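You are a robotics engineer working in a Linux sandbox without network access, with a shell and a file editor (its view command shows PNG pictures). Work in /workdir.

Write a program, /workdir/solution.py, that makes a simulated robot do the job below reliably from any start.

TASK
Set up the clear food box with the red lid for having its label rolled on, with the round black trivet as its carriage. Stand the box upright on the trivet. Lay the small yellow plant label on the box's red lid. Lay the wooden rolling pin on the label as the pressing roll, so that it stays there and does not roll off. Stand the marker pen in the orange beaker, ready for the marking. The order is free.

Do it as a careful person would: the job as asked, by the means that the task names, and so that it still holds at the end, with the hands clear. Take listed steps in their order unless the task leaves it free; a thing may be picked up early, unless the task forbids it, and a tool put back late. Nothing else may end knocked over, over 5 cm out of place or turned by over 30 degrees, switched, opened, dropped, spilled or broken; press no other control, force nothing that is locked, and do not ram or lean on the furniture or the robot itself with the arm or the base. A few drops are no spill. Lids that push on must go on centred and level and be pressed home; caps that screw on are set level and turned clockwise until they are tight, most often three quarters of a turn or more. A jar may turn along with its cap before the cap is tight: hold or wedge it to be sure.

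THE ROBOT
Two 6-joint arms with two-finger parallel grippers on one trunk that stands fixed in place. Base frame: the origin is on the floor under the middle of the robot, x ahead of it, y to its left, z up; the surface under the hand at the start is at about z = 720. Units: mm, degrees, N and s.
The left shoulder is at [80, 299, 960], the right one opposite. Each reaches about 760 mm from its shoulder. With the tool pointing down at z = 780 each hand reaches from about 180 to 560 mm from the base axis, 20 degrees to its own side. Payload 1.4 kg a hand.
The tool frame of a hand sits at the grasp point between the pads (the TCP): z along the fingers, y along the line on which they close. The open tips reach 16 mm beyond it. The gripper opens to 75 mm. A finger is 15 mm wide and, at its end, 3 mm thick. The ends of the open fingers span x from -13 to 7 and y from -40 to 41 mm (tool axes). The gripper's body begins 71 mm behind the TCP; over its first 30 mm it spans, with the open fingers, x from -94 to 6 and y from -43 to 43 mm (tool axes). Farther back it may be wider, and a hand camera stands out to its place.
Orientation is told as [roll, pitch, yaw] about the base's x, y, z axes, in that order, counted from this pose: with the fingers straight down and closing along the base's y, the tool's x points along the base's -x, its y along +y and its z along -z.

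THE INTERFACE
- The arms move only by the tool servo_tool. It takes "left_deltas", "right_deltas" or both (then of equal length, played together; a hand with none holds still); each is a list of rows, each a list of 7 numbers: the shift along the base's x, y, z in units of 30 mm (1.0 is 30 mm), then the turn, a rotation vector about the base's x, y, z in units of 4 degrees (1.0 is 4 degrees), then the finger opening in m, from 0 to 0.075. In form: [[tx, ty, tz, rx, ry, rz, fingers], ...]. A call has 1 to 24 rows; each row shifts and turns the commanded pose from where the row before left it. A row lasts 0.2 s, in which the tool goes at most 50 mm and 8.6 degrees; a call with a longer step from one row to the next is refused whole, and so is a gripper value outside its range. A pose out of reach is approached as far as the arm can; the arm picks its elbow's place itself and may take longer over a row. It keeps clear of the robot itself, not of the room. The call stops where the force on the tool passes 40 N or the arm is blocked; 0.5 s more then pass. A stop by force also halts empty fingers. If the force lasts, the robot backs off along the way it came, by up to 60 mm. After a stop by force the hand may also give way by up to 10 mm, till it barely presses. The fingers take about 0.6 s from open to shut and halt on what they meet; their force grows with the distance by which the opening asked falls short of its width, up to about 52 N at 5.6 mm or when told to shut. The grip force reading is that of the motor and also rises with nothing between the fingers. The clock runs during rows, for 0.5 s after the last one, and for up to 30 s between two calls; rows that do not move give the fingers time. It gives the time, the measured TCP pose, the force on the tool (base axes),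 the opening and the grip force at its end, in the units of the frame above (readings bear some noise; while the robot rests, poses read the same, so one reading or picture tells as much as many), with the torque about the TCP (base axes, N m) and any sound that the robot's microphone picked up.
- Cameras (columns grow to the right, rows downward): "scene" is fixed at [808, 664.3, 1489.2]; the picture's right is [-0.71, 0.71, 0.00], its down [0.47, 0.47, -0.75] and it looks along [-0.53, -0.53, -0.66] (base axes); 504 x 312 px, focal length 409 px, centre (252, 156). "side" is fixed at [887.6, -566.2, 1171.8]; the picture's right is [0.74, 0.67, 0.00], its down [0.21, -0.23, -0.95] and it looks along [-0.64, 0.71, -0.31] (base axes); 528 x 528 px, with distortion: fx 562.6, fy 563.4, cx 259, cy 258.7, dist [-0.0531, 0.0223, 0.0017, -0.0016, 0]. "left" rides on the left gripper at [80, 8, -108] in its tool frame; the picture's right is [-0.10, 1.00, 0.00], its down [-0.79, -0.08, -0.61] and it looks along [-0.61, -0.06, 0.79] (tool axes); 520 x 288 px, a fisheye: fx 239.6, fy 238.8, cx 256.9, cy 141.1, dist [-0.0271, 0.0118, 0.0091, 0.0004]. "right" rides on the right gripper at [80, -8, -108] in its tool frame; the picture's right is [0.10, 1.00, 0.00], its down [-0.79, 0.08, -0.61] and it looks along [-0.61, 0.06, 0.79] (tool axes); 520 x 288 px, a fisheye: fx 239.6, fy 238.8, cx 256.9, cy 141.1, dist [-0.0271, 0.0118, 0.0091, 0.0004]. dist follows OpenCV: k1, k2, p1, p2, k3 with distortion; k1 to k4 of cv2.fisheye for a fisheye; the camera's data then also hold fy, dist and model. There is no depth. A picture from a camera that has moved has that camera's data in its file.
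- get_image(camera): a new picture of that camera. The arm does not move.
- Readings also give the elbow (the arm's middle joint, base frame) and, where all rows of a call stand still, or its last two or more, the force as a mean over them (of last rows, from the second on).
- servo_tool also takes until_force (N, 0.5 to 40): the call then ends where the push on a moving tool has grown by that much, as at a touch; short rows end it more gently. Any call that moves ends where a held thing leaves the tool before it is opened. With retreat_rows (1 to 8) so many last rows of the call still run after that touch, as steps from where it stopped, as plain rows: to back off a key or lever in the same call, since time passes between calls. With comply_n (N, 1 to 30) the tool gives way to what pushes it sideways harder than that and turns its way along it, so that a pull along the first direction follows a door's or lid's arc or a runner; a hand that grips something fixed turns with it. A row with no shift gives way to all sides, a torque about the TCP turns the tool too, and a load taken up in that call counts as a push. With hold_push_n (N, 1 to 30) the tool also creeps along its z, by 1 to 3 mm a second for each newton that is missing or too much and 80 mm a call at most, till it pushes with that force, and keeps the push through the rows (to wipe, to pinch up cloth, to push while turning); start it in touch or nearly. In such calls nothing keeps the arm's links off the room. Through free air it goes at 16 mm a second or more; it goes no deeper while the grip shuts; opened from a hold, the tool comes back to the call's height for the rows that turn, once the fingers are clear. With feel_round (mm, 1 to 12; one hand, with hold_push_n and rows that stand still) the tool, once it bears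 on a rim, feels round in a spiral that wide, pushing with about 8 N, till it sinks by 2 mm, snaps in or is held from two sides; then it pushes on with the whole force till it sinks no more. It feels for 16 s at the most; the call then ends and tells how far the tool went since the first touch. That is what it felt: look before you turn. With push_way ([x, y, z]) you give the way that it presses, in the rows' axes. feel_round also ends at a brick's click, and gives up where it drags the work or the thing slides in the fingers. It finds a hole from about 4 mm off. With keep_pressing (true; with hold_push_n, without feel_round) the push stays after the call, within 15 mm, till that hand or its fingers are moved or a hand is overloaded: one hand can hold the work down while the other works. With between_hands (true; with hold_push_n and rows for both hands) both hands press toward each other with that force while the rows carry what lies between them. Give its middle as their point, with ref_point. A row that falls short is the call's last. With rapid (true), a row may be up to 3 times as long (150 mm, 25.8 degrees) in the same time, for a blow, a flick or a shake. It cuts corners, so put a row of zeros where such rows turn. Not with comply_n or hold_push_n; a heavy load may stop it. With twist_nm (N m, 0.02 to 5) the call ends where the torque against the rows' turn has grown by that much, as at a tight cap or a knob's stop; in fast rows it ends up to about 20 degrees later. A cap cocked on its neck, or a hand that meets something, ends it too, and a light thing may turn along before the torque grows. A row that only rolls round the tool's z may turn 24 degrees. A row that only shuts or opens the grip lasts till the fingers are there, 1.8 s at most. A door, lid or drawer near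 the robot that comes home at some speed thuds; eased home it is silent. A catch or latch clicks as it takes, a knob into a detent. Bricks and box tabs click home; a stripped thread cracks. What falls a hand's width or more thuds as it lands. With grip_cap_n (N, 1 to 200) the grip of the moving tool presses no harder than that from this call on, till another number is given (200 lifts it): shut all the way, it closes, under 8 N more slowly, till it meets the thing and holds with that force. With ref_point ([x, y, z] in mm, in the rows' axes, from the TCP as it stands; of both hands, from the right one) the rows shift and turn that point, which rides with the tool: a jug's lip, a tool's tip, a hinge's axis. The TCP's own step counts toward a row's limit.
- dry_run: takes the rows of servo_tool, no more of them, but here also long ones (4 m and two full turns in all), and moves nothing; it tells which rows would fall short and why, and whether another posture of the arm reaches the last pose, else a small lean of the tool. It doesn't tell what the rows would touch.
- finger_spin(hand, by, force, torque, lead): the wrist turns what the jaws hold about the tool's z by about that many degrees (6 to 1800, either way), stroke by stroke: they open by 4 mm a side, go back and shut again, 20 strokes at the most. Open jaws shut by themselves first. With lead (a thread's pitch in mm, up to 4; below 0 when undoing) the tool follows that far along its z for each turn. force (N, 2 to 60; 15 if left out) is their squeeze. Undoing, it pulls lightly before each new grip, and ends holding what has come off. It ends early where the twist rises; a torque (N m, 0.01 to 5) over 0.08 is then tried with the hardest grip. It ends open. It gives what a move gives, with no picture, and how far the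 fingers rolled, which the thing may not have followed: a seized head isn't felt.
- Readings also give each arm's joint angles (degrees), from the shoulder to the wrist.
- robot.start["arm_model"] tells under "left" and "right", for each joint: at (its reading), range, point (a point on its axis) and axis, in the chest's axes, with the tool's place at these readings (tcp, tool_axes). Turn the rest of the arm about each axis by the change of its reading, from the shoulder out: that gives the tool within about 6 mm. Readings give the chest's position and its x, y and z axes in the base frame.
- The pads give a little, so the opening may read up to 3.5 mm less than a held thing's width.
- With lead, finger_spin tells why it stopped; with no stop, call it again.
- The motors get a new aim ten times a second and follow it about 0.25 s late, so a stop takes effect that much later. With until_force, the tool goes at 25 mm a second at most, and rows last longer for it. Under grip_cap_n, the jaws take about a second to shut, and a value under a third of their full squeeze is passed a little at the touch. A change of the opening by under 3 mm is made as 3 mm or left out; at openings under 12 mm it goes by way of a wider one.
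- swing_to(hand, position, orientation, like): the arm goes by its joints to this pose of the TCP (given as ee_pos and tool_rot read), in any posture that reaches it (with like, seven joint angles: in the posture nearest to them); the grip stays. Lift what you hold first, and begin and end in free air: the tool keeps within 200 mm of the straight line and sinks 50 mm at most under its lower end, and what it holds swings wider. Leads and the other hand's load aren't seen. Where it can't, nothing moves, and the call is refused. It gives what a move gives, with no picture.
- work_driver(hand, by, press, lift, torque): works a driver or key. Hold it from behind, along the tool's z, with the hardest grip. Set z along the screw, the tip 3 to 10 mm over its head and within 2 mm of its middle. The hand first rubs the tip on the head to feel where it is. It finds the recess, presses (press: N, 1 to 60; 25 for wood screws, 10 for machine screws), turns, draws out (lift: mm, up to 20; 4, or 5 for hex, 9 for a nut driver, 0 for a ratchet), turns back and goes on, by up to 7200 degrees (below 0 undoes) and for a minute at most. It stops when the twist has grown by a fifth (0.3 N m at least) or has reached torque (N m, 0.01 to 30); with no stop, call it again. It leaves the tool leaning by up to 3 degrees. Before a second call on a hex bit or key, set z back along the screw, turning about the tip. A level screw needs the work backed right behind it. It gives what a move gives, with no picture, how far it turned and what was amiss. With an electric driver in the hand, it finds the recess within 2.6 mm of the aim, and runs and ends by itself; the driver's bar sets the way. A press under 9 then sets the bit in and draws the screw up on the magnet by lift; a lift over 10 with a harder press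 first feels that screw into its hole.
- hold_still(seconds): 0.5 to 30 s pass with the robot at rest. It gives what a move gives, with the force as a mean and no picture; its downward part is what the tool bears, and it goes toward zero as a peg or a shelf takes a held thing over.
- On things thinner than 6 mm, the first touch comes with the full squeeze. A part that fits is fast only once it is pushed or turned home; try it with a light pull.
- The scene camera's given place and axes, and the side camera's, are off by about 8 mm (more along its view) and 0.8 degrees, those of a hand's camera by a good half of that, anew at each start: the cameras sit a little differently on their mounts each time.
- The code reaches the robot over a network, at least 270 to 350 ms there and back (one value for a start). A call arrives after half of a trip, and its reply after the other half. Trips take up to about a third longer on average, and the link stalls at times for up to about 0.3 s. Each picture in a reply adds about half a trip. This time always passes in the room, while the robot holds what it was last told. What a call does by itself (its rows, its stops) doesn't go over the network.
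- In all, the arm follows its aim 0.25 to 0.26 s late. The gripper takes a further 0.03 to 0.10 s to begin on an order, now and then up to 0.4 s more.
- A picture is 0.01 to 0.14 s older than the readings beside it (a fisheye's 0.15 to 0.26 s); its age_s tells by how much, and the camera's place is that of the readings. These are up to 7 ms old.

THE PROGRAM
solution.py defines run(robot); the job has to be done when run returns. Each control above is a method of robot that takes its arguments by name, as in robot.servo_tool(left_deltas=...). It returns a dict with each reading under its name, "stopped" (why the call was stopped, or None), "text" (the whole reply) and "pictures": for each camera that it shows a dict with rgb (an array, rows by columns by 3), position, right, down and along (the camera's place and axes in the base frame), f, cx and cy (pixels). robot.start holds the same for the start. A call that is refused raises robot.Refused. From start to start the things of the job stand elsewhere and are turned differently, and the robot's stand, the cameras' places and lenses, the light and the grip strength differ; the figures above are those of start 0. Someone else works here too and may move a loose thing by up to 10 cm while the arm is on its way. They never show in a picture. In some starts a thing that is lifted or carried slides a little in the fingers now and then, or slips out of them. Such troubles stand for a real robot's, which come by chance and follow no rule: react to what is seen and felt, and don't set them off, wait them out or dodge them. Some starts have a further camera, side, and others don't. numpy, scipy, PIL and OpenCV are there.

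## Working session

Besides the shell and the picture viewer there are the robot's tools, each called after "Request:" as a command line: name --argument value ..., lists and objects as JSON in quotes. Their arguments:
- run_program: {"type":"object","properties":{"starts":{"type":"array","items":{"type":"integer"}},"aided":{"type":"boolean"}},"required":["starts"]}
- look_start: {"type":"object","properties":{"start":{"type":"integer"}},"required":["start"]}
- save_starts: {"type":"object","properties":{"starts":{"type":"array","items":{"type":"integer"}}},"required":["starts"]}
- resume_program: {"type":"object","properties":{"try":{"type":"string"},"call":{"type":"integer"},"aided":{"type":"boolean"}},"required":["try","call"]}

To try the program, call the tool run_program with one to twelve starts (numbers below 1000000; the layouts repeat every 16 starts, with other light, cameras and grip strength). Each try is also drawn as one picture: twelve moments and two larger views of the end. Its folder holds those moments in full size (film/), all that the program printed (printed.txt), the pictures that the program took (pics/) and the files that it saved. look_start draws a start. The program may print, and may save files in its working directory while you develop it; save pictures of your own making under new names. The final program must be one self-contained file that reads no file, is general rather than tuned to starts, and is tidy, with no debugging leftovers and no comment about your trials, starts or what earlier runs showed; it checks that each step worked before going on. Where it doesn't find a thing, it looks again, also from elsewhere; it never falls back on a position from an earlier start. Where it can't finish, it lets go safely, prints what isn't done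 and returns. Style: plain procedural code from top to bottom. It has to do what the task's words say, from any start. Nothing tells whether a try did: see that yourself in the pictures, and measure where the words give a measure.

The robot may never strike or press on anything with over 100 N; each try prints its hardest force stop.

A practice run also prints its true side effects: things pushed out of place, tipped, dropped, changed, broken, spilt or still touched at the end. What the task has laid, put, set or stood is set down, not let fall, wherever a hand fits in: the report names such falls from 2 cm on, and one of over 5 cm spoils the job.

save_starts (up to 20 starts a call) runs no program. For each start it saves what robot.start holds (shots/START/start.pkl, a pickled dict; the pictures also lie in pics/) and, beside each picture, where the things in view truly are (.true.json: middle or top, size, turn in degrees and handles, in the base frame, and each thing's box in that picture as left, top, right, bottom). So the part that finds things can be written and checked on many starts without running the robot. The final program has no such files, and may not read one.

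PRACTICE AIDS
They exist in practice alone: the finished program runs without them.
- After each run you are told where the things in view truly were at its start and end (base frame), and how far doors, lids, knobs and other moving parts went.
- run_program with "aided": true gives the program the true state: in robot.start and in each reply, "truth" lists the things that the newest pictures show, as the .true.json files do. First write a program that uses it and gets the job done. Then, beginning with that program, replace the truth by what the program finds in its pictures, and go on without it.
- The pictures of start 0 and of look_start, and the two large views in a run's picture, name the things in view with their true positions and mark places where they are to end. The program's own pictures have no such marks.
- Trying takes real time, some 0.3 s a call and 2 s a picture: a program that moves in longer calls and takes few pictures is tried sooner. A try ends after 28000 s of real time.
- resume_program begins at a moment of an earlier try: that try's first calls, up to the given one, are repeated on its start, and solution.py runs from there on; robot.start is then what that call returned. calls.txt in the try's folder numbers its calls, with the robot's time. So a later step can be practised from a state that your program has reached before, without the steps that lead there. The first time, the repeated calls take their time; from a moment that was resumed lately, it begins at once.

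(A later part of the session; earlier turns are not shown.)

View /workdir/runs/040_start92/film.png

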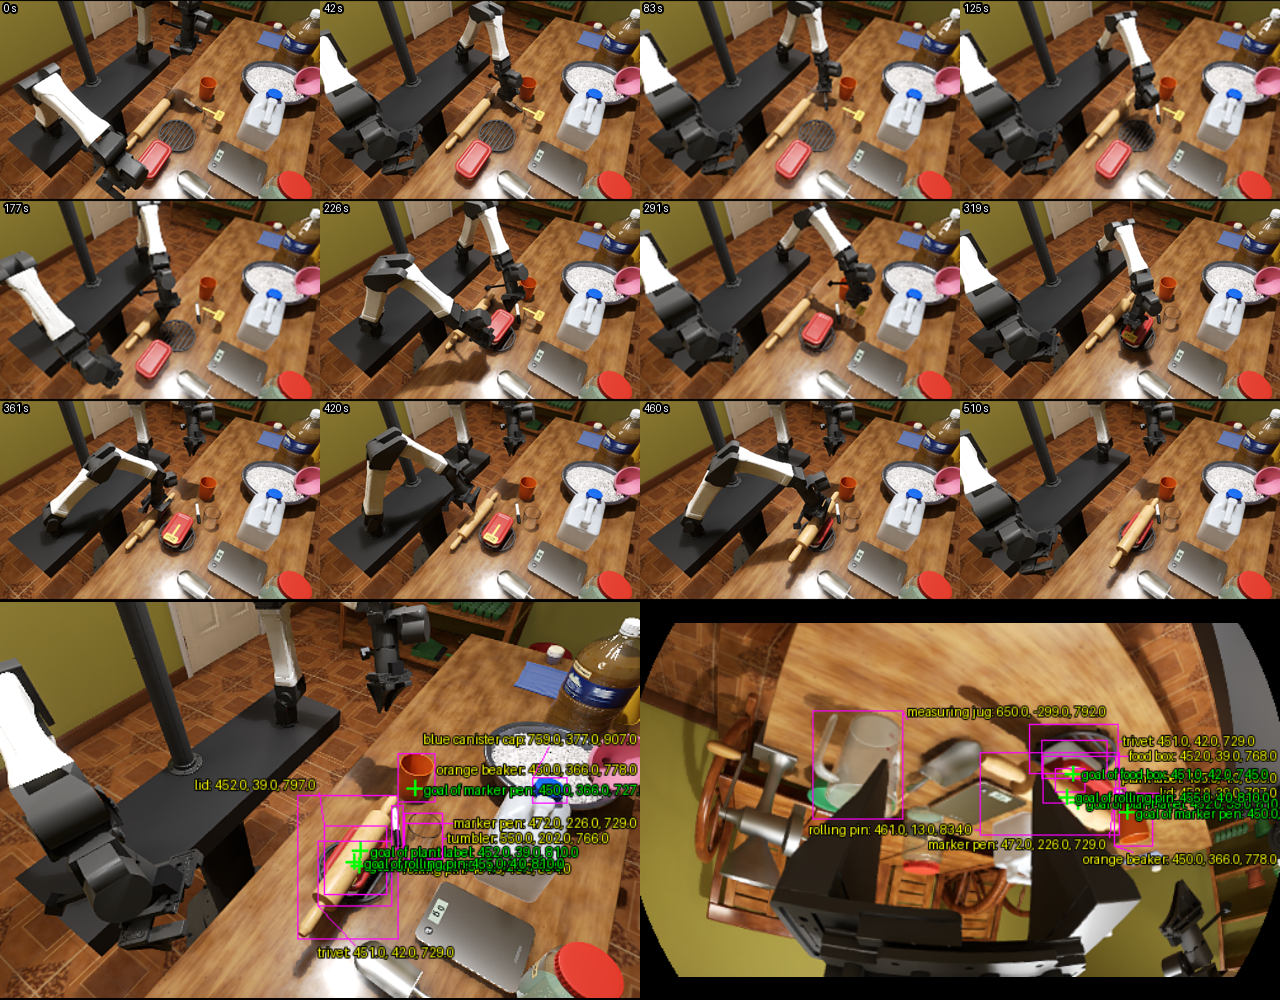

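```bash
cd /workdir && wc -l src/*.py && cat src/a_head.py src/b_arm.py
```

```text
  206 src/a_head.py
   71 src/b_arm.py
   85 src/c_filter.py
  265 src/d_vision.py
  137 src/e_look.py
  190 src/f_move.py
  418 src/g_steps.py
 1372 total
"""Stack box, label and rolling pin on the trivet, and stand the marker pen in the beaker.

Things are found by matching their outlines in the pictures.  One Kalman filter holds
their poses together with the errors of the cameras and of the arms' joint readings,
so every look also tells where the fingers truly are.  Units: mm, degrees, N.
"""
import copy
import functools
import itertools

import cv2
import numpy as np
from numpy.lib.stride_tricks import sliding_window_view
from scipy.spatial import ConvexHull
from scipy.spatial.transform import Rotation

HANDS = ("left", "right")
JOINTS = [0, 1, 3, 4, 5, 6]
TABLE = 720.0
OPEN = 75.0
UP = np.array([0.0, 0.0, 1.0])
BASE = (np.zeros(3), np.eye(3))
FINGERS_DOWN = np.diag([-1.0, 1.0, -1.0])

# Everything that is learnt while the job runs.
world = {}


# ---------------------------------------------------------------- geometry

def unit(v):
    return v / (np.linalg.norm(v, axis=-1, keepdims=True) + 1e-9)


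def turn(vector):
    return cv2.Rodrigues(np.radians(np.asarray(vector, float)))[0]


def turn_vector(axes):
    return Rotation.from_matrix(axes).as_rotvec(degrees=True)


def from_angles(roll, pitch, yaw):
    return turn([0, 0, yaw]) @ turn([0, pitch, 0]) @ turn([roll, 0, 0])


def squared(axes):
    left, _, right = np.linalg.svd(axes)
    return left @ right


def heading(v):
    return np.degrees(np.arctan2(v[1], v[0]))


def level(angle):
    return turn([0, 0, angle])[:, 0]


def shifts(radii, step):
    """No shift, then level shifts by these lengths in all directions."""
    return [np.zeros(3)] + [radius * level(way) for radius in radii for way in range(0, 360, step)]


def better(*options):
    """The first of the options that begin with the greatest worth."""
    return max(options, key=lambda option: option[0])


def combine(outer, inner):
    """A pose is (position, axes); this gives the pose of `inner`, told within `outer`."""
    return outer[0] + outer[1] @ inner[0], outer[1] @ inner[1]


def invert(pose):
    return -pose[1].T @ pose[0], pose[1].T


def carried(pose, points):
    return points @ pose[1].T + pose[0]


def shifted(pose, shift):
    return pose[0] + shift, pose[1]


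def backed(pose, length):
    return shifted(pose, -length * pose[1][:, 2])


def difference(start, end):
    return np.r_[end[0] - start[0], turn_vector(end[1] @ start[1].T)]


def distance(start, end):
    return np.linalg.norm(end[0] - start[0])


# ---------------------------------------------------------------- shapes of the things

def rounded(length, width, radius, z, x=0.0, steps=7):
    corners = []
    for k, (sx, sy) in enumerate(((1, 1), (-1, 1), (-1, -1), (1, -1))):
        a = (k + np.linspace(0, 1, steps)) * np.pi / 2
        corners.append(np.c_[x + sx * (length / 2 - radius) + radius * np.cos(a),
                             sy * (width / 2 - radius) + radius * np.sin(a), np.full(steps, z)])
    return np.vstack(corners)


def upright(*rings):
    return np.vstack([rounded(2 * r, 2 * r, r, z, steps=13) for z, r in rings])


def lying(*rings):
    return upright(*rings)[::2, [2, 0, 1]]


def block(xs, ys, zs):
    return np.array(list(itertools.product(xs, ys, zs)), float)


# Colours are told as (log brightness, greenness, warmth).  For each material: how it stands out
# at its edge in these and in glare, the shades it takes from shadow to full light, and their leeway.
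MATERIALS = {
    "red": ((0.3, -8, 0, 0), [(4.4, -0.3, 0.38), (5.3, -0.4, 0.48), (6.1, -0.29, 0.34), (6.5, -0.1, 0.12)],
            (0.13, 0.16)),
    "orange": ((0.5, -7, 4, 0), [(4.5, -0.24, 0.42), (5.3, -0.28, 0.55), (5.8, -0.17, 0.5), (6.15, -0.07, 0.38)],
               (0.17, 0.14)),
    "iron": ((-1, -3, -8, 0), [(4.2, -0.02, 0.13), (5.3, -0.02, 0.08), (6.1, -0.01, 0.06)], (0.07, 0.11)),
    "yellow": ((0.3, 10, 0.5, 3.5), [(5.1, 0.13, 0.38), (6.1, 0.13, 0.28), (6.5, 0.11, 0.16), (6.7, 0.04, 0.04)],
               (0.07, 0.11)),
    "wood": ((1.8, 4, 0.5, 1.5), [(4.8, -0.06, 0.36), (5.3, -0.05, 0.36), (6.4, 0.04, 0.17), (6.7, 0.02, 0.04)],
             (0.05, 0.1)),
    "white": ((0.4, -5, -8, 1), [(5.2, 0, 0.13), (6.1, 0.01, 0.08), (6.7, 0, 0.02)], (0.035, 0.09)),
    "black": ((-1.5, -3, -7, 0), [(4.0, -0.02, 0.14), (5.3, -0.01, 0.11), (6.1, 0, 0.05)], (0.07, 0.13)),
    "finger": ((-1.2, 0, -1, 0), [(3.8, 0, 0.1), (5.8, 0, 0.1)], (0.3, 0.4)),
}

# Convex parts (material, corners, number of edge samples) about the thing's middle, x along it.
# The box is known by its lid.
PARTS = {
    "box": [("red", np.vstack([rounded(168, 97, 25, -7), rounded(168, 97, 25, 5),
                               rounded(160, 90, 21, 9)]), 64),
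            ("red", block((83, 85), (-24, 24), (-17, 4)), 16),
            ("red", block((-85, -83), (-24, 24), (-17, 4)), 16)],
    "trivet": [("iron", upright((2, 90), (7, 90), (9, 87)), 64)],
    "beaker": [("orange", upright((-57, 34), (56, 43)), 56)],
    "label": [("yellow", np.vstack([rounded(37, 62, 5, z, 34) for z in (-0.5, 0.5)]), 32),
              ("yellow", np.vstack([rounded(80, 11, 3, z, -12.5) for z in (-0.5, 0.5)]), 32)],
    "pen": [("black", lying((19.5, 9), (64, 9), (66.5, 7)), 20), ("white", lying((-61, 8.5), (19.5, 8.5)), 24),
            ("black", lying((-67.5, 6), (-61, 6)), 5)],
    "pin": [("wood", lying((-130, 25), (-127, 27.5), (127, 27.5), (130, 25)), 48),
            ("wood", lying((130, 9), (175, 13), (203, 11), (210, 7)), 20),
            ("wood", lying((-130, 9), (-175, 13), (-203, 11), (-210, 7)), 20)],
}
HEIGHT = {"box": 59.5, "trivet": 9, "beaker": 57.5, "label": 1, "pen": 9, "pin": 27.5}
TOP = 9  # of the trivet and of the lid, over their middles
HEAD = np.array([34.0, 0.0, 0.0])  # the middle of the label's head
HEADINGS = {"box": range(0, 180, 6), "trivet": [0], "beaker": [0], "label": range(0, 360, 8),
            "pen": range(0, 360, 6), "pin": range(0, 180, 2)}

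# The outline of one finger as its camera sees it, in tool axes, y counted from its pad.
FINGER_EDGE = np.array([[-48, 2.5, -32], [-32, 1, -17], [-20, 0.4, -2], [-8, 0.4, 14], [4.7, 0.4, 16],
                        [4.7, 2.9, 16], [5, 4.7, 6], [5, 6.1, -4], [5, 10.2, -18], [5, 16.5, -32]])


def solid(corners):
    """A convex body as its corners and the planes of its faces."""
    hull = ConvexHull(corners)
    return corners[hull.vertices], np.unique(hull.equations.round(3), axis=0)


SOLIDS = {name: [solid(corners) for _, corners, _ in parts] for name, parts in PARTS.items()}
SOLIDS["box"].append(solid(np.vstack([rounded(160, 88, 21, -4), rounded(148, 76, 18, -59)])))
BEAKER_WALLS = [solid(np.vstack([block((29, 34), (-11, 11), (-57,)), block((40, 44), (-14, 14), (57,))])
                      @ turn([0, 0, angle])) for angle in range(0, 360, 36)]
STAND_HEIGHT = 93  # of the label on the glass that it lies on at first
LABEL_STAND = solid(upright((-STAND_HEIGHT, 34), (-2, 40)))
ROBOT_STAND = solid(block((-100, 145), (-420, 420), (860, 925)))
TABLE_TOP = solid(block((200, 1200), (-1000, 1000), (TABLE - 40, TABLE)))


@functools.lru_cache(maxsize=None)
def hand_solids(gap):
    """The two fingers, their slides, the gripper's body, its camera and the wrist, in tool axes."""
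    finger = np.vstack([block((-7, 5), (0, 3), (16,)), block((-22, 5), (0, 6), (-4,)),
                        block((-72, 5), (0, 30), (-54,))]) + [0, gap / 2, 0]
    return [solid(corners) for corners in (
        finger, finger * [1, -1, 1], block((-90, 5), (-gap / 2 - 33, gap / 2 + 33), (-70, -54)),
        block((-94, 6), (-43, 43), (-100, -70)), block((0, 98), (-22, 22), (-128, -92)),
        block((-120, -10), (-35, 35), (-275, -100)))]


def separation(relative, first, second):
    """At least how far apart two solids are, the first having this pose within the second's axes."""
    return max((carried(pose, one[0]) @ other[1][:, :3].T + other[1][:, 3]).min(0).max()
               for pose, one, other in ((relative, first, second), (invert(relative), second, first)))


def screened(points, eye, pose, planes):
    """Which points a solid hides from the eye."""
    near, far = (carried(invert(pose), p) @ planes[:, :3].T + planes[:, 3] for p in (eye, points))
    crossing = near / (near - far + 1e-9)
    return np.where(far < near, crossing, 0).max(1) < np.minimum(np.where(far < near, 1, crossing).min(1), 1)


# ---------------------------------------------------------------- the arms' kinematics

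def read_arm_model(start, hand):
    model, chest = start["arm_model"][hand], np.array(start["chest position"])
    return {"at": np.array(model["at"])[JOINTS], "range": np.array(model["range"])[JOINTS],
            "point": np.array(model["point"])[JOINTS] + chest,
            "axis": unit(np.array(model["axis"])[JOINTS]),
            "tool": (np.array(model["tcp"]) + chest, squared(np.array(model["tool_axes"]).T))}


def chain(hand, joints):
    """The tool's pose at these joint angles, and a point and the direction of each axis."""
    arm = world["arm"][hand]
    link, points, axes = BASE, [], []
    for point, axis, angle in zip(arm["point"], arm["axis"], joints - arm["at"]):
        points.append(link[0] + link[1] @ point)
        axes.append(link[1] @ axis)
        swing = turn(axis * angle)
        link = combine(link, (point - swing @ point, swing))
    return combine(link, arm["tool"]), np.array(points), np.array(axes)


def forward(hand, joints):
    return chain(hand, joints)[0]


def bearing(hand, point):
    return heading(point - world["arm"][hand]["point"][0])


def inverse(hand, pose, joints=None):
    """Joint angles that put the tool at this pose, or None."""
    arm = world["arm"][hand]
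    if joints is None:
        joints = np.array([arm["axis"][0][2] * bearing(hand, pose[0]), 45, 65, 55, 90, 0.0])
    for _ in range(20):
        here, points, directions = chain(hand, joints)
        miss = difference(here, pose) * [1, 1, 1, 3, 3, 3]
        if np.linalg.norm(miss) < 0.05:
            return joints
        slopes = np.c_[np.radians(np.cross(directions, here[0] - points)), 3 * directions]
        step = np.linalg.solve(slopes @ slopes.T + 0.02 * np.eye(6), slopes @ miss)
        joints = np.clip(joints + step * min(1, 25 / np.abs(step).max()), *arm["range"].T)
    return None


def comfort(hand, joints):
    """1 or more with a well bent elbow and no joint near its limit, below 0 at the end of the arm's reach."""
    low, high = world["arm"][hand]["range"].T
    return min((min(*(joints - low), *(high - joints)) - 3) / 15, (joints[2] - 18) / 42)


def leaning(towards, lean, sideways=0.0):
    """Tool axes with the camera behind, the fingertips swung `lean` degrees `towards` a heading."""
    return turn([0, 0, towards]) @ turn([sideways, 0, 0]) @ turn([0, -lean, 0]) @ FINGERS_DOWN


def take_readings(reply):
    world["reply"] = reply
    world["read"] = {hand: (np.array(reply[hand + "_ee_pos"]),
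                            from_angles(*reply[hand + "_tool_rot"]) @ FINGERS_DOWN) for hand in HANDS}


def read_joints(hand):
    return np.array(world["reply"][hand + "_joint angles"])[JOINTS]


def read_gap(hand):
    return world["reply"][hand + "_finger_gap"]
```

```bash
cd /workdir && cat src/f_move.py
```

```text
# ---------------------------------------------------------------- moving

# For each joint: the torque (N mm) that bends it by a degree, and the degrees by which it trails its aim.
STIFFNESS = np.array([1400, 1400, 1400, 175, 175, 175])
FRICTION = np.array([0.19, 0.66, 0.52, 0.42, 0.35, 0.33])


def obstacles(skip=()):
    """Placed solids that a hand has to keep clear of."""
    things = [("table", BASE, TABLE_TOP), ("robot", BASE, ROBOT_STAND)]
    things += [(name, thing_pose(name), body) for name in world["axes"] if name not in world["held"]
               for body in (BEAKER_WALLS if name == "beaker" else SOLIDS[name])]
    if "label" in world["axes"]:
        things.append(("stand", world["found_at"].get("label") or thing_pose("label"), LABEL_STAND))
    return [(pose, body, carried(pose, body[0])) for name, pose, body in things if name not in skip]


def clearance(pose, bodies, around):
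    """The least room between some solids at this pose and the obstacles, up to 40 mm."""
    room = 40
    for body in bodies:
        corners = carried(pose, body[0])
        for other_pose, other, others in around:
            if max(*(corners.min(0) - others.max(0)), *(others.min(0) - corners.max(0))) < room:
                room = min(room, separation(combine(invert(other_pose), pose), body, other))
    return room


def grip_of(name):
    """The pose of a held thing in the tool's axes."""
    return combine(invert(tool_pose(world["held"][name])), thing_pose(name))


def ease(hand, poses, gap, touched):
    """How easily a hand takes all these poses: 1 with room to spare, below 0 not at all.

    Its fingers alone may meet the `touched` things.
    """
    worth, bodies, around, untouched = 1, hand_solids(gap), obstacles(), obstacles(touched)
    for pose in poses:
        joints = inverse(hand, pose)
        if joints is None:
            return -9
        worth = min(worth, comfort(hand, joints), clearance(pose, bodies[:2], untouched) / 14,
                    (clearance(pose, bodies[2:], around) - 4) / 18)
    return worth


def aim(hand, joints, lead, force):
    """The pose to command so that the soft arm stands at these joints and exerts this force."""
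    pose, points, axes = chain(hand, joints)
    bend = np.cross(axes, pose[0] - points) @ force / STIFFNESS
    return forward(hand, joints - joint_error(hand) + lead + bend)


def play(paths, forces=None, **options):
    """Move the hands through these lists of joint angles, while their forces change to the given ones.

    False where the robot stopped on the way.
    """
    rows = {}
    for hand, path in paths.items():
        old, aims = world["force"][hand], []
        world["force"][hand] = forces[hand] if forces else old
        for before, joints, force in zip(path[:1] + path, path + path[-1:],
                                         np.linspace(old, world["force"][hand], len(path) + 1)):
            world["lead"][hand] = np.clip(world["lead"][hand] + 6 * (joints - before), -FRICTION, FRICTION)
            aims.append(aim(hand, joints, world["lead"][hand], force))
        steps = [difference(a, b) / [30, 30, 30, 4, 4, 4] for a, b in zip(aims, aims[1:])]
        rows[hand + "_deltas"] = [[*map(float, step), world["gap"][hand] / 1000] for step in steps]
    for first in range(0, len(steps), 24):
        chunk = {key: some[first:first + 24] for key, some in rows.items()}
        try:
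            take_readings(world["robot"].servo_tool(**chunk, **options))
        except world["robot"].Refused:
            return False
        if world["reply"]["stopped"]:
            for hand in paths:
                world["lead"][hand], world["force"][hand] = np.zeros(6), np.zeros(3)
            return False
    for hand, path in paths.items():
        world["lead"][hand] = np.clip(world["lead"][hand] + path[-1] - true_joints(hand), -FRICTION, FRICTION)
    return True


def shares_of(change, step):
    """Fractions of a way, rising smoothly to 1 with at most `step` mm or a fifth as many degrees a row."""
    rows = int(np.ceil(1.5 * max(np.linalg.norm(change[:3]), 5 * np.linalg.norm(change[3:]), 1) / step))
    time = np.linspace(0, 1, rows + 1)[1:]
    return time * time * (3 - 2 * time)


def glide(goals, step=10, forces=None):
    """Move the hands in straight lines to these poses."""
    changes = {hand: difference(tool_pose(hand), goal) for hand, goal in goals.items()}
    shares = max((shares_of(change, step) for change in changes.values()), key=len)
    paths = {hand: [true_joints(hand)] for hand in goals}
    for (hand, change), share in itertools.product(changes.items(), shares):
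        place, axes = tool_pose(hand)
        joints = inverse(hand, (place + share * change[:3], turn(share * change[3:]) @ axes), paths[hand][-1])
        if joints is None:
            return False
        paths[hand].append(joints)
    return play(paths, forces)


def settle(goals):
    """Take out what the soft joints left of a move."""
    for _ in range(3):
        if max(distance(tool_pose(hand), goal) for hand, goal in goals.items()) < 1.5 or not glide(goals, 4):
            break


def touch_down(hand, expected):
    """Lower a load in small steps till the hand stays behind them, and hand its weight over to what it met.

    Above the height at which the touch is expected, a short halt is only the joints' friction.
    """
    heights = [tool_pose(hand)[0][2]]
    for _ in range(int(heights[0] - expected) // 2 + 12):
        moved = glide({hand: shifted(tool_pose(hand), -2 * UP)}, 2)
        heights.append(tool_pose(hand)[0][2])
        steps = 2 if heights[-1] < expected + 5 else 5
        if not moved or len(heights) > steps and heights[-1 - steps] - heights[-1] < 1.2:
            break
    glide({hand: shifted(tool_pose(hand), 3 * UP)}, 0.7, {hand: np.zeros(3)})


def exert(forces):
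    return play({hand: [true_joints(hand)] * 8 for hand in forces}, forces)


def grip(hand, gap, **options):
    world["gap"][hand] = gap
    return play({hand: [true_joints(hand)] * 6}, **options)


def joint_path(hand, stations, step):
    """Joint angles, row by row, through these stations."""
    path = [stations[0]]
    for a, b in zip(stations, stations[1:]):
        poses = [forward(hand, a + share * (b - a)) for share in np.linspace(0, 1, 9)]
        change = 8 * np.abs([difference(*pair) for pair in zip(poses, poses[1:])]).max(0)
        path += [a + share * (b - a) for share in shares_of(change, step) if np.abs(b - a).max() > 0.1]
    return path


def travel(hand, goal, step=32):
    """Go to a pose by the joints, rising on the way as far as is needed to keep clear of things."""
    start, around = tool_pose(hand), obstacles()
    load = {name: grip_of(name) for name, holder in world["held"].items() if holder == hand}
    first, last = true_joints(hand), inverse(hand, goal)
    if last is None:
        return False

    def room(pose):
        return min([clearance(pose, hand_solids(round(max(read_gap(hand), world["gap"][hand]))), around)]
                   + [clearance(combine(pose, within), SOLIDS[name], around) for name, within in load.items()])

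    def raised(pose, z):
        """Joints for a pose lifted to height z, or drawn in as well where the arm would not reach it."""
        inward = -level(bearing(hand, pose[0]))
        rise = max(z - pose[0][2], 0)
        tries = (inverse(hand, shifted(pose, rise * (UP + share * inward))) for share in (0, 0.5, 1))
        return next((joints for joints in tries if joints is not None), None)

    wanted, routes = min(28, room(start) - 2, room(goal) - 2), []
    for z in min(start[0][2], goal[0][2]) + np.array([0, 30, 60, 100, 150, 210]):
        stations = [joints for joints in (first, raised(start, z), raised(goal, z), last) if joints is not None]
        path = joint_path(hand, stations, step)
        routes.append((min(room(forward(hand, joints)) for joints in path), path))
        if routes[-1][0] >= wanted:
            break
    least, path = better(*routes)
    if least < min(wanted, 8):
        return False
    return play({hand: path})


def park(hand, x=340, y=340, towards=-35, lean=25):
    """Lift a hand out of the cameras' way, to where its own camera overlooks the table."""
    out = 1 if hand == "left" else -1
    goal = np.array([x, y * out, 990.0]), leaning(towards * out, lean)
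    if distance(tool_pose(hand), goal) > 30 and not travel(hand, goal):
        glide({hand: shifted(tool_pose(hand), 40 * UP)})
        travel(hand, goal)
```

```bash
cd /workdir && cat src/g_steps.py
```

```text
# ---------------------------------------------------------------- carrying with one hand

SUPPORT = {"pen": "beaker", "box": "trivet", "label": "box", "pin": "box"}
WIDTH = {"pen": 17, "label": 11, "pin": 55.5}
OPENING = {"pen": 32, "label": 32, "pin": 74}
# The openings by which a thing is let go: small ones, lest a finger nudge it or drag the box.
LET_GO = {"pen": (21, 32), "label": (16,), "pin": (60, 74)}
SQUEEZE = {"pen": 30, "label": 8, "pin": 60}
WEIGHT = {"pen": 0, "label": 0, "pin": 5}
# The heights at which the hand stops to look as it lowers a thing; it is carried no higher than it has to be.
STAGES = {"pen": (140, 115, 70, 10), "label": (45, 25, 10), "pin": (12, 0)}
LIFT = 40
HOVER = {"pen": 2, "label": 2, "pin": 15}  # the height from which a thing is let go, or felt down if it is heavy
# What the fingers may meet in taking or putting a thing.
TOUCHED = {"pen": ["pen", "table"], "label": ["label", "table", "stand", "box"],
           "pin": ["pin", "table", "box", "label"]}
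# Below this ease it is better to lay a thing aside and take it in another grip.
FAIR = 0.55


def tip_height(tool, gap):
    return min(carried(tool, corners)[:, 2].min() for corners, _ in hand_solids(gap)[:2])


def pinch(name, along, axes, floor):
    """A grip at a point along a thing, as deep as may be with the open fingertips not below `floor`."""
    tool = np.array([along, 0.0, 0.0]), axes
    return backed(tool, max(floor - tip_height(tool, OPENING[name]), 0) / -axes[2, 2])


def pen_grips(sideways=(0,), alongs=(50,), leans=(-20, -10, 0)):
    """Grips on the pen.  The usual ones lie near an end, so that it can be upended into the beaker."""
    return [pinch("pen", along * level(end)[0], leaning(end, lean, side), -10)
            for side, along, lean, end in itertools.product(sideways, alongs, leans, (0, 180))]


def grips(name):
    """Poses of the tool, in a thing's own axes, in which it may be taken to its support."""
    if name == "pen":
        return pen_grips((0, -10, 10))
    if name == "label":
        return [pinch(name, 0, leaning(end, lean), -6) for lean in (30, 20, 40, 10, 0, 50, 60) for end in (0, 180)]
    return [pinch(name, 0, leaning(end, lean, sideways), -23)
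            for sideways, lean, end in itertools.product((0, -10, 10, -20, 20), (15, 25, 0), (0, 180))]


def settings(name, hold):
    """Poses, in the axes of its support, in which a thing may be let go from this grip; the best come first.

    The label's head has to lie on the rim at one end of the lid: the pin, which lies along the lid
    from rim to rim, then bears on it and has no slope to roll down.
    """
    if name == "pen":
        slants = [(turn([0, 0, towards]) @ turn([0, end * (90 - tilt), 0]), towards)
                  for tilt, towards, end in itertools.product((10, 20), range(0, 360, 20), (1, -1))]
        return [((67.5 * abs(axes[2, 0]) - 41) * UP - 4 * level(towards), axes) for axes, towards in slants]
    if name == "label":
        poses = [(72 * level(end) - HEAD[0] * level(end + askew), from_angles(roll, 0, end + askew))
                 for askew, roll, end in itertools.product(sorted(range(-40, 41, 10), key=abs), (0, -10, 10), (0, 180))]
        return [shifted(pose, (TOP - min(tip_height(combine(pose, hold), 16), -5)) * UP) for pose in poses]
    label = lying_on("label", "box")[0]
    return [(label * [0.7, 0.7, 0] + (TOP + HEIGHT[name] + HOVER[name]) * UP, from_angles(roll, 0, end))
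            for roll, end in itertools.product((0, -10, 10, -20, 20), (0, 180))]


def lying_on(name, support):
    return combine(invert(thing_pose(support)), thing_pose(name))


def ease_of(hand, name, thing, hold, rise=LIFT):
    """How easily a hand has a thing at this pose in this grip, lifts it, and draws back from it."""
    tool = combine(thing, hold)
    return ease(hand, [tool, shifted(tool, rise * UP), backed(tool, 80)], OPENING[name], TOUCHED[name])


def best_setting(hand, name, hold):
    """How easily a thing is put on its support from this grip, and in what pose."""
    best, options = (-9, None), settings(name, hold)
    for setting, drawback in zip(options, np.linspace(0, 0.45 if name == "label" else 0.1, len(options))):
        if best[0] < 1 - drawback:
            worth = ease_of(hand, name, combine(thing_pose(SUPPORT[name]), setting), hold, STAGES[name][0])
            best = better(best, (worth - drawback, setting))
    return best


def best_grip(name):
    """The hand and grip with which a thing is most easily both taken and put."""
    rated = [(ease_of(hand, name, thing_pose(name), hold), hand, hold)
             for hold, hand in itertools.product(grips(name), HANDS)]
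    best = 0, None, None
    for worth, hand, hold in sorted(rated, key=lambda option: -option[0]):
        if min(worth, 0.9) > best[0]:
            best = better(best, (min(worth, best_setting(hand, name, hold)[0]), hand, hold))
    if name == "pen" and best[0] < FAIR:
        any_grips = pen_grips((0, -10, 10, -20, 20), (0, -30, 30, -50, 50, -58, 58), (15, 0, 30, -15))
        for hold, hand in itertools.product(any_grips, HANDS):
            if best[0] < 0.9:
                best = better(best, (ease_of(hand, name, thing_pose(name), hold), hand, hold))
    return best[1:]


def better_rest(hand):
    """A free spot on the table for the held pen, from where it can be taken in a grip that suits the beaker."""
    home, around, held = world["taken_from"]["pen"], obstacles(["table"]), invert(grip_of("pen"))
    suiting = [(other, hold) for other, hold in itertools.product(HANDS, pen_grips())
               if best_setting(other, "pen", hold)[0] > FAIR + 0.1]
    best = FAIR, None
    for shift, angle in itertools.product(shifts((40, 80, 120), 60), range(0, 360, 20)):
        rest = home[0] + shift, turn([0, 0, angle])
        if suiting and best[0] < 0.9 and clearance(rest, SOLIDS["pen"], around) > 15:
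            worth = ease_of(hand, "pen", rest, held)
            if worth > best[0]:
                worth = min(worth, max(ease_of(other, "pen", rest, hold) for other, hold in suiting))
                best = better(best, (worth, rest))
    return best[1]


def lose(name):
    """A thing has left the hand and has to be sought; the pen first in the beaker, if it was over that."""
    over_beaker = name == "pen" and np.linalg.norm(lying_on("pen", "beaker")[0][:2]) < 45
    set_thing(name, world["taken_from"][name])
    world["lost"].add(name)
    if over_beaker:
        world["pen"] = "let go"
        del world["axes"][name]


def holds(hand, name):
    """Whether the thing is between the fingers.  If it has slipped out it counts as lost."""
    if name in world["held"] and abs(read_gap(hand) - WIDTH[name]) > 4:
        lose(name)
        exert({hand: np.zeros(3)})
    return name in world["held"]


def draw_back(hand, name):
    """Open the fingers and draw them straight back."""
    for gap in LET_GO[name]:
        if world["gap"][hand] < gap:
            grip(hand, gap)
    glide({hand: backed(tool_pose(hand), 60)}, 8)


def take(hand, name, hold):
    """Pick a thing up, and tell whether the hand now holds it."""
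    def goal(back):
        return {hand: backed(combine(thing_pose(name), hold), back)}

    world["gap"][hand] = OPENING[name]
    if not (travel(hand, goal(90)[hand]) and confirm(name, hand) and glide(goal(35)) and confirm(name, hand)
            and glide(goal(7), 7) and confirm(name, hand) and glide(goal(0), 4)):
        return False
    # Beside a label that lies flat the fingertips now bear on the surface; pressed harder they would not shut.
    if name != "label" or thing_pose(name)[0][2] > TABLE + STAND_HEIGHT - 3:
        settle(goal(0))
    if not grip(hand, 0, grip_cap_n=SQUEEZE[name]):
        grip(hand, 0)
    world["taken_from"][name], tool = thing_pose(name), tool_pose(hand)
    world["found_at"].setdefault(name, thing_pose(name))
    within = combine(invert(tool), thing_pose(name))[0] * [1, 0, 1], hold[1].T
    set_thing(name, combine(tool, within), [2, 0.5, 2, 1.5, 3, 1.5], hand)
    if holds(hand, name):
        exert({hand: WEIGHT[name] * UP})
        glide({hand: shifted(tool_pose(hand), LIFT * UP)})
        check(look(hand), name)
    return holds(hand, name)


def put(hand, name, setting, support=None):
    """Set a held thing down in a pose on a support or on the table.  False if it had to stop on the way."""
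    def goal(rise):
        thing = combine(thing_pose(support), setting) if support else setting
        return {hand: combine(shifted(thing, rise * UP), invert(grip_of(name)))}

    def sure():
        unmoved = holds(hand, name) and confirm(support or name, hand)
        return unmoved and supports_ready(name) if support else holds(hand, name)

    rise, *lower = STAGES[name] if support else (LIFT, 20, 10)
    if not (travel(hand, goal(rise)[hand], 22) and sure()):
        return False
    for height in lower:
        if not (glide(goal(height), 8) and sure()):
            glide({hand: shifted(tool_pose(hand), (rise - height) * UP)})
            return False
    glide(goal(0), 4)
    settle(goal(0))
    if WEIGHT[name]:
        touch_down(hand, goal(-HOVER[name])[hand][0][2])
    if not holds(hand, name):
        return False
    place, axes = thing_pose(name)
    z = thing_pose(support)[0][2] + TOP + HEIGHT[name] if support else world["taken_from"][name][0][2]
    set_thing(name, (np.r_[place[:2], z], turn([0, 0, heading(axes[:, 0])])), [4, 4, 1, 0.5, 1.5, 4])
    if support == "beaker":
        lose(name)
    return True


def carry(name):
    """One attempt to bring the pen, the label or the pin to its place.  It ends with an empty hand."""
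    hand, hold = best_grip(name)
    if not hand:
        return
    if take(hand, name, hold):
        rest, support = None, SUPPORT[name]
        for _ in range(4):
            if not supports_ready(name):
                look_round([support])
            if not (holds(hand, name) and supports_ready(name)):
                break
            worth, setting = best_setting(hand, name, invert(grip_of(name)))
            rest = better_rest(hand) if name == "pen" and worth < FAIR else None
            if rest or worth < 0 or put(hand, name, setting, support):
                break
        for _ in range(2):
            if holds(hand, name):
                put(hand, name, shifted(rest or world["taken_from"][name], HOVER[name] * UP))
        if holds(hand, name):
            touch_down(hand, TABLE + HEIGHT[name])
            lose(name)
    draw_back(hand, name)


# ---------------------------------------------------------------- carrying the box between both hands

PUSH = 35  # how far the box is pushed at a time where one hand cannot reach it


def box_ease(hand, box, hold):
    tool = combine(box, hold)
    return ease(hand, [tool, shifted(tool, 25 * UP), backed(tool, 80)], 0, ["box"])


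def lid_grips(hand):
    """Poses, in the box's axes, in which shut fingers bear on this hand's end of the lid, each with its ease.

    The corner of the fingertips that touches has to lie on the box's middle line, or the box would roll.
    """
    out = 1 if hand == "left" else -1
    end = 0 if out * thing_pose("box")[1][1, 0] > 0 else 180
    options = []
    for towards, lean, sideways in ((90, 30, 25), (90, 30, 34), (75, 30, 28), (60, 30, 24), (90, 15, 24)):
        axes = leaning(end + 180 + out * towards, lean, -out * sideways)
        corners = block((-7, 5), (-3, 3), (16,)) @ axes.T
        touching = np.average(corners, axis=0, weights=np.exp(-corners @ level(end)))
        hold = 84 * level(end) - 10 * UP - touching, axes
        options.append((min(box_ease(hand, thing_pose("box"), hold), 0.8), hold))
    return options


def best_stand(choices):
    """How the box is to stand on the trivet, and each hand's grip for that, out of its choices.

    It is turned or set off the middle only where other things leave too little room for it, the hands or the pin.
    """
    around, best = obstacles(["table", "trivet", "box", "pin"]), (0, None, None)
    options = list(itertools.product(shifts((10, 20), 45), (0, -15, 15, -30, 30)))
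    for rank, (shift, angle) in enumerate(options):
        stand = shift + (TOP + HEIGHT["box"]) * UP, turn([0, 0, angle]) @ world["taken_from"]["box"][1]
        box, drawback = shifted(stand, thing_pose("trivet")[0]), 0.3 * rank / len(options)
        worth = min(FAIR, clearance(box, SOLIDS["box"], around) / 14,
                    clearance(shifted(box, (TOP + HEIGHT["pin"]) * UP), SOLIDS["pin"], around) / 14)
        hold = {}
        for hand in HANDS:
            if worth - drawback > best[0]:
                rated = [(min(limit, box_ease(hand, box, one)), one) for limit, one in choices[hand]]
                worth, hold[hand] = min(worth, better(*rated)[0]), better(*rated)[1]
        best = better(best, (worth - drawback, stand, hold))
    return best[1:]


def squeeze(box, hold):
    """The forces with which the hands bear the box at this pose."""
    return {hand: 0.4 * UP - 4 * np.sign(hold[hand][0][0]) * box[1][:, 0] for hand in HANDS}


def move_box(hold):
    """Lift the squeezed box and set it down on the trivet, or else where it stood."""
    def squeezed():
        return world["force"]["left"].any() and distance(*map(tool_pose, HANDS)) > distance(*hold.values()) - 20

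    def bring(box, step):
        goals = {hand: combine(box, hold[hand]) for hand in HANDS}
        return squeezed() and glide(goals, step, squeeze(box, hold)) and squeezed()

    def over_trivet(rise):
        return shifted(stand, thing_pose("trivet")[0] + rise * UP)

    def firm():
        """Whether the box is seen to hang level at both hands."""
        loosen("box", [3] * 6)
        views = look()
        check(views, "trivet")
        slid = max(distance(combine(thing_pose("box"), hold[hand]), tool_pose(hand)) for hand in HANDS)
        seen = backing([view["shares"] for view in views], "box") > 0.4
        return seen and slid < 8 and abs(thing_pose("box")[1][2, 1]) < 0.2

    rest = home = thing_pose("box")
    set_thing("box", home, GIVE["box"], "right")
    above = shifted(home, (TOP + HEIGHT["trivet"] + 20) * UP)
    if bring(shifted(home, 16 * UP), 5) and firm() and bring(above, 8) and firm():
        for _ in range(4):
            stand = "trivet" not in world["lost"] and best_stand({hand: [(1, hold[hand])] for hand in HANDS})[0]
            if not bring(over_trivet(20) if stand else above, 14):
                break
            if confirm("trivet") and stand and bring(over_trivet(8), 5) and confirm("trivet"):
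                rest = over_trivet(0)
                break
        if rest is home:
            bring(above, 14)
    if bring(shifted(rest, -UP), 4):
        set_thing("box", (np.r_[thing_pose("box")[0][:2], rest[0][2]], rest[1]), [4, 4, 0.5, 0.2, 0.2, 4])
    else:
        lose("box")


def pushing_grip(choices):
    """Where one hand cannot reach its end of the box, the grip with which the other can push the box nearer."""
    box, around = thing_pose("box"), obstacles(["table", "box"])
    for hand, other in itertools.permutations(HANDS):
        worth, hold = better(*choices[hand])
        pushed = shifted(box, -PUSH * np.sign(hold[0][0]) * box[1][:, 0])
        if worth > 0.2 > better(*choices[other])[0] and clearance(pushed, SOLIDS["box"], around) > 5:
            return {hand: hold}
    return None


def carry_box():
    """One attempt to stand the box on the trivet.  It is too wide for one hand, so both press on its lid's ends."""
    def outward(hand):
        return thing_pose("box")[1][:, 0] * np.sign(hold[hand][0][0])

    def beside(out, back):
        return {hand: backed(shifted(combine(thing_pose("box"), hold[hand]), out * outward(hand)), back)
                for hand in hold}

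    world["taken_from"]["box"], world["gap"] = thing_pose("box"), dict.fromkeys(HANDS, 0)
    choices = {hand: lid_grips(hand) for hand in HANDS}
    hold = pushing_grip(choices) or best_stand(choices)[1]
    if not (hold and all(travel(hand, beside(10, 100)[hand]) for hand in hold) and confirm("box")):
        return
    if glide(beside(10, 35)) and confirm("box") and glide(beside(9, 2), 7) and confirm("box"):
        settle(beside(7, 0))
        if len(hold) == 1:
            glide(beside(-PUSH, 0), 3)
            set_thing("box", shifted(thing_pose("box"), -PUSH * outward(*hold)), [8, 8, 0.5, 0.2, 0.2, 8])
        else:
            glide(beside(0, 0), 4)
            exert(squeeze(thing_pose("box"), hold))
            loosen("box", [3, 3, 0, 0, 0, 2])
            if confirm("box"):
                move_box({hand: combine(invert(thing_pose("box")), tool_pose(hand)) for hand in HANDS})
            exert(dict.fromkeys(HANDS, np.zeros(3)))
        glide({hand: shifted(tool_pose(hand), 12 * outward(hand)) for hand in hold}, 5)
    glide({hand: backed(tool_pose(hand), 60) for hand in hold})


# ---------------------------------------------------------------- the job

STEPS = {"pen": "the marker pen does not stand in the beaker", "box": "the box does not stand on the trivet",
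         "label": "the label does not lie on the lid", "pin": "the rolling pin does not lie on the label"}


def in_place(name):
    if name == "pen":
        return world["pen"] == "in the beaker" and "beaker" not in world["lost"]
    if {name, SUPPORT[name]} & world["lost"]:
        return False
    place = lying_on(name, SUPPORT[name])[0]
    if abs(place[2] - TOP - HEIGHT[name]) > 5:
        return False
    if name == "box":
        return np.linalg.norm(place[:2]) < 32
    if name == "pin" and "label" not in world["lost"] and abs(carried(lying_on("label", name), HEAD)[1]) > 27:
        return False
    return abs(place[0]) < 65 and abs(place[1]) < 32


def supports_ready(name):
    below = {"label": ["box"], "pin": ["box", "label"]}.get(name, [])
    return SUPPORT[name] not in world["lost"] and all(map(in_place, below))


def look_round(names):
    """Check where these things are, from other viewpoints too while one of them is not found."""
    for viewpoint in ((), (380, 160, 0, 10), (380, 440, 10, 10), (260, 240, -10, 0)):
        for hand in HANDS:
            park(hand, *viewpoint)
        views, missing = look(), False
        for name in names:
            if name == "pen" and world["pen"] == "let go" and name in world["lost"] and beaker_filled(views):
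                world["pen"] = "in the beaker"
            if not (name == "pen" and in_place("pen") or name == "label" and in_place("pin")):
                check(views, name)
                missing |= name in world["lost"]
        if not missing:
            break
    for hand in HANDS:
        park(hand)


def run(robot):
    begin(robot)
    tries = dict.fromkeys(STEPS, 0)
    while True:
        look_round(["trivet", "box", "beaker", "pin", "label", "pen"])
        undone = [name for name in STEPS if not in_place(name)]
        ready = [name for name in undone if tries[name] < 8 and name not in world["lost"] and supports_ready(name)]
        if not ready:
            break
        name = ready[0]
        tries[name] += 1
        if name == "box":
            carry_box()
        else:
            carry(name)
    print("Not done: " + "; ".join(STEPS[name] for name in undone) if undone else "Done.")
```

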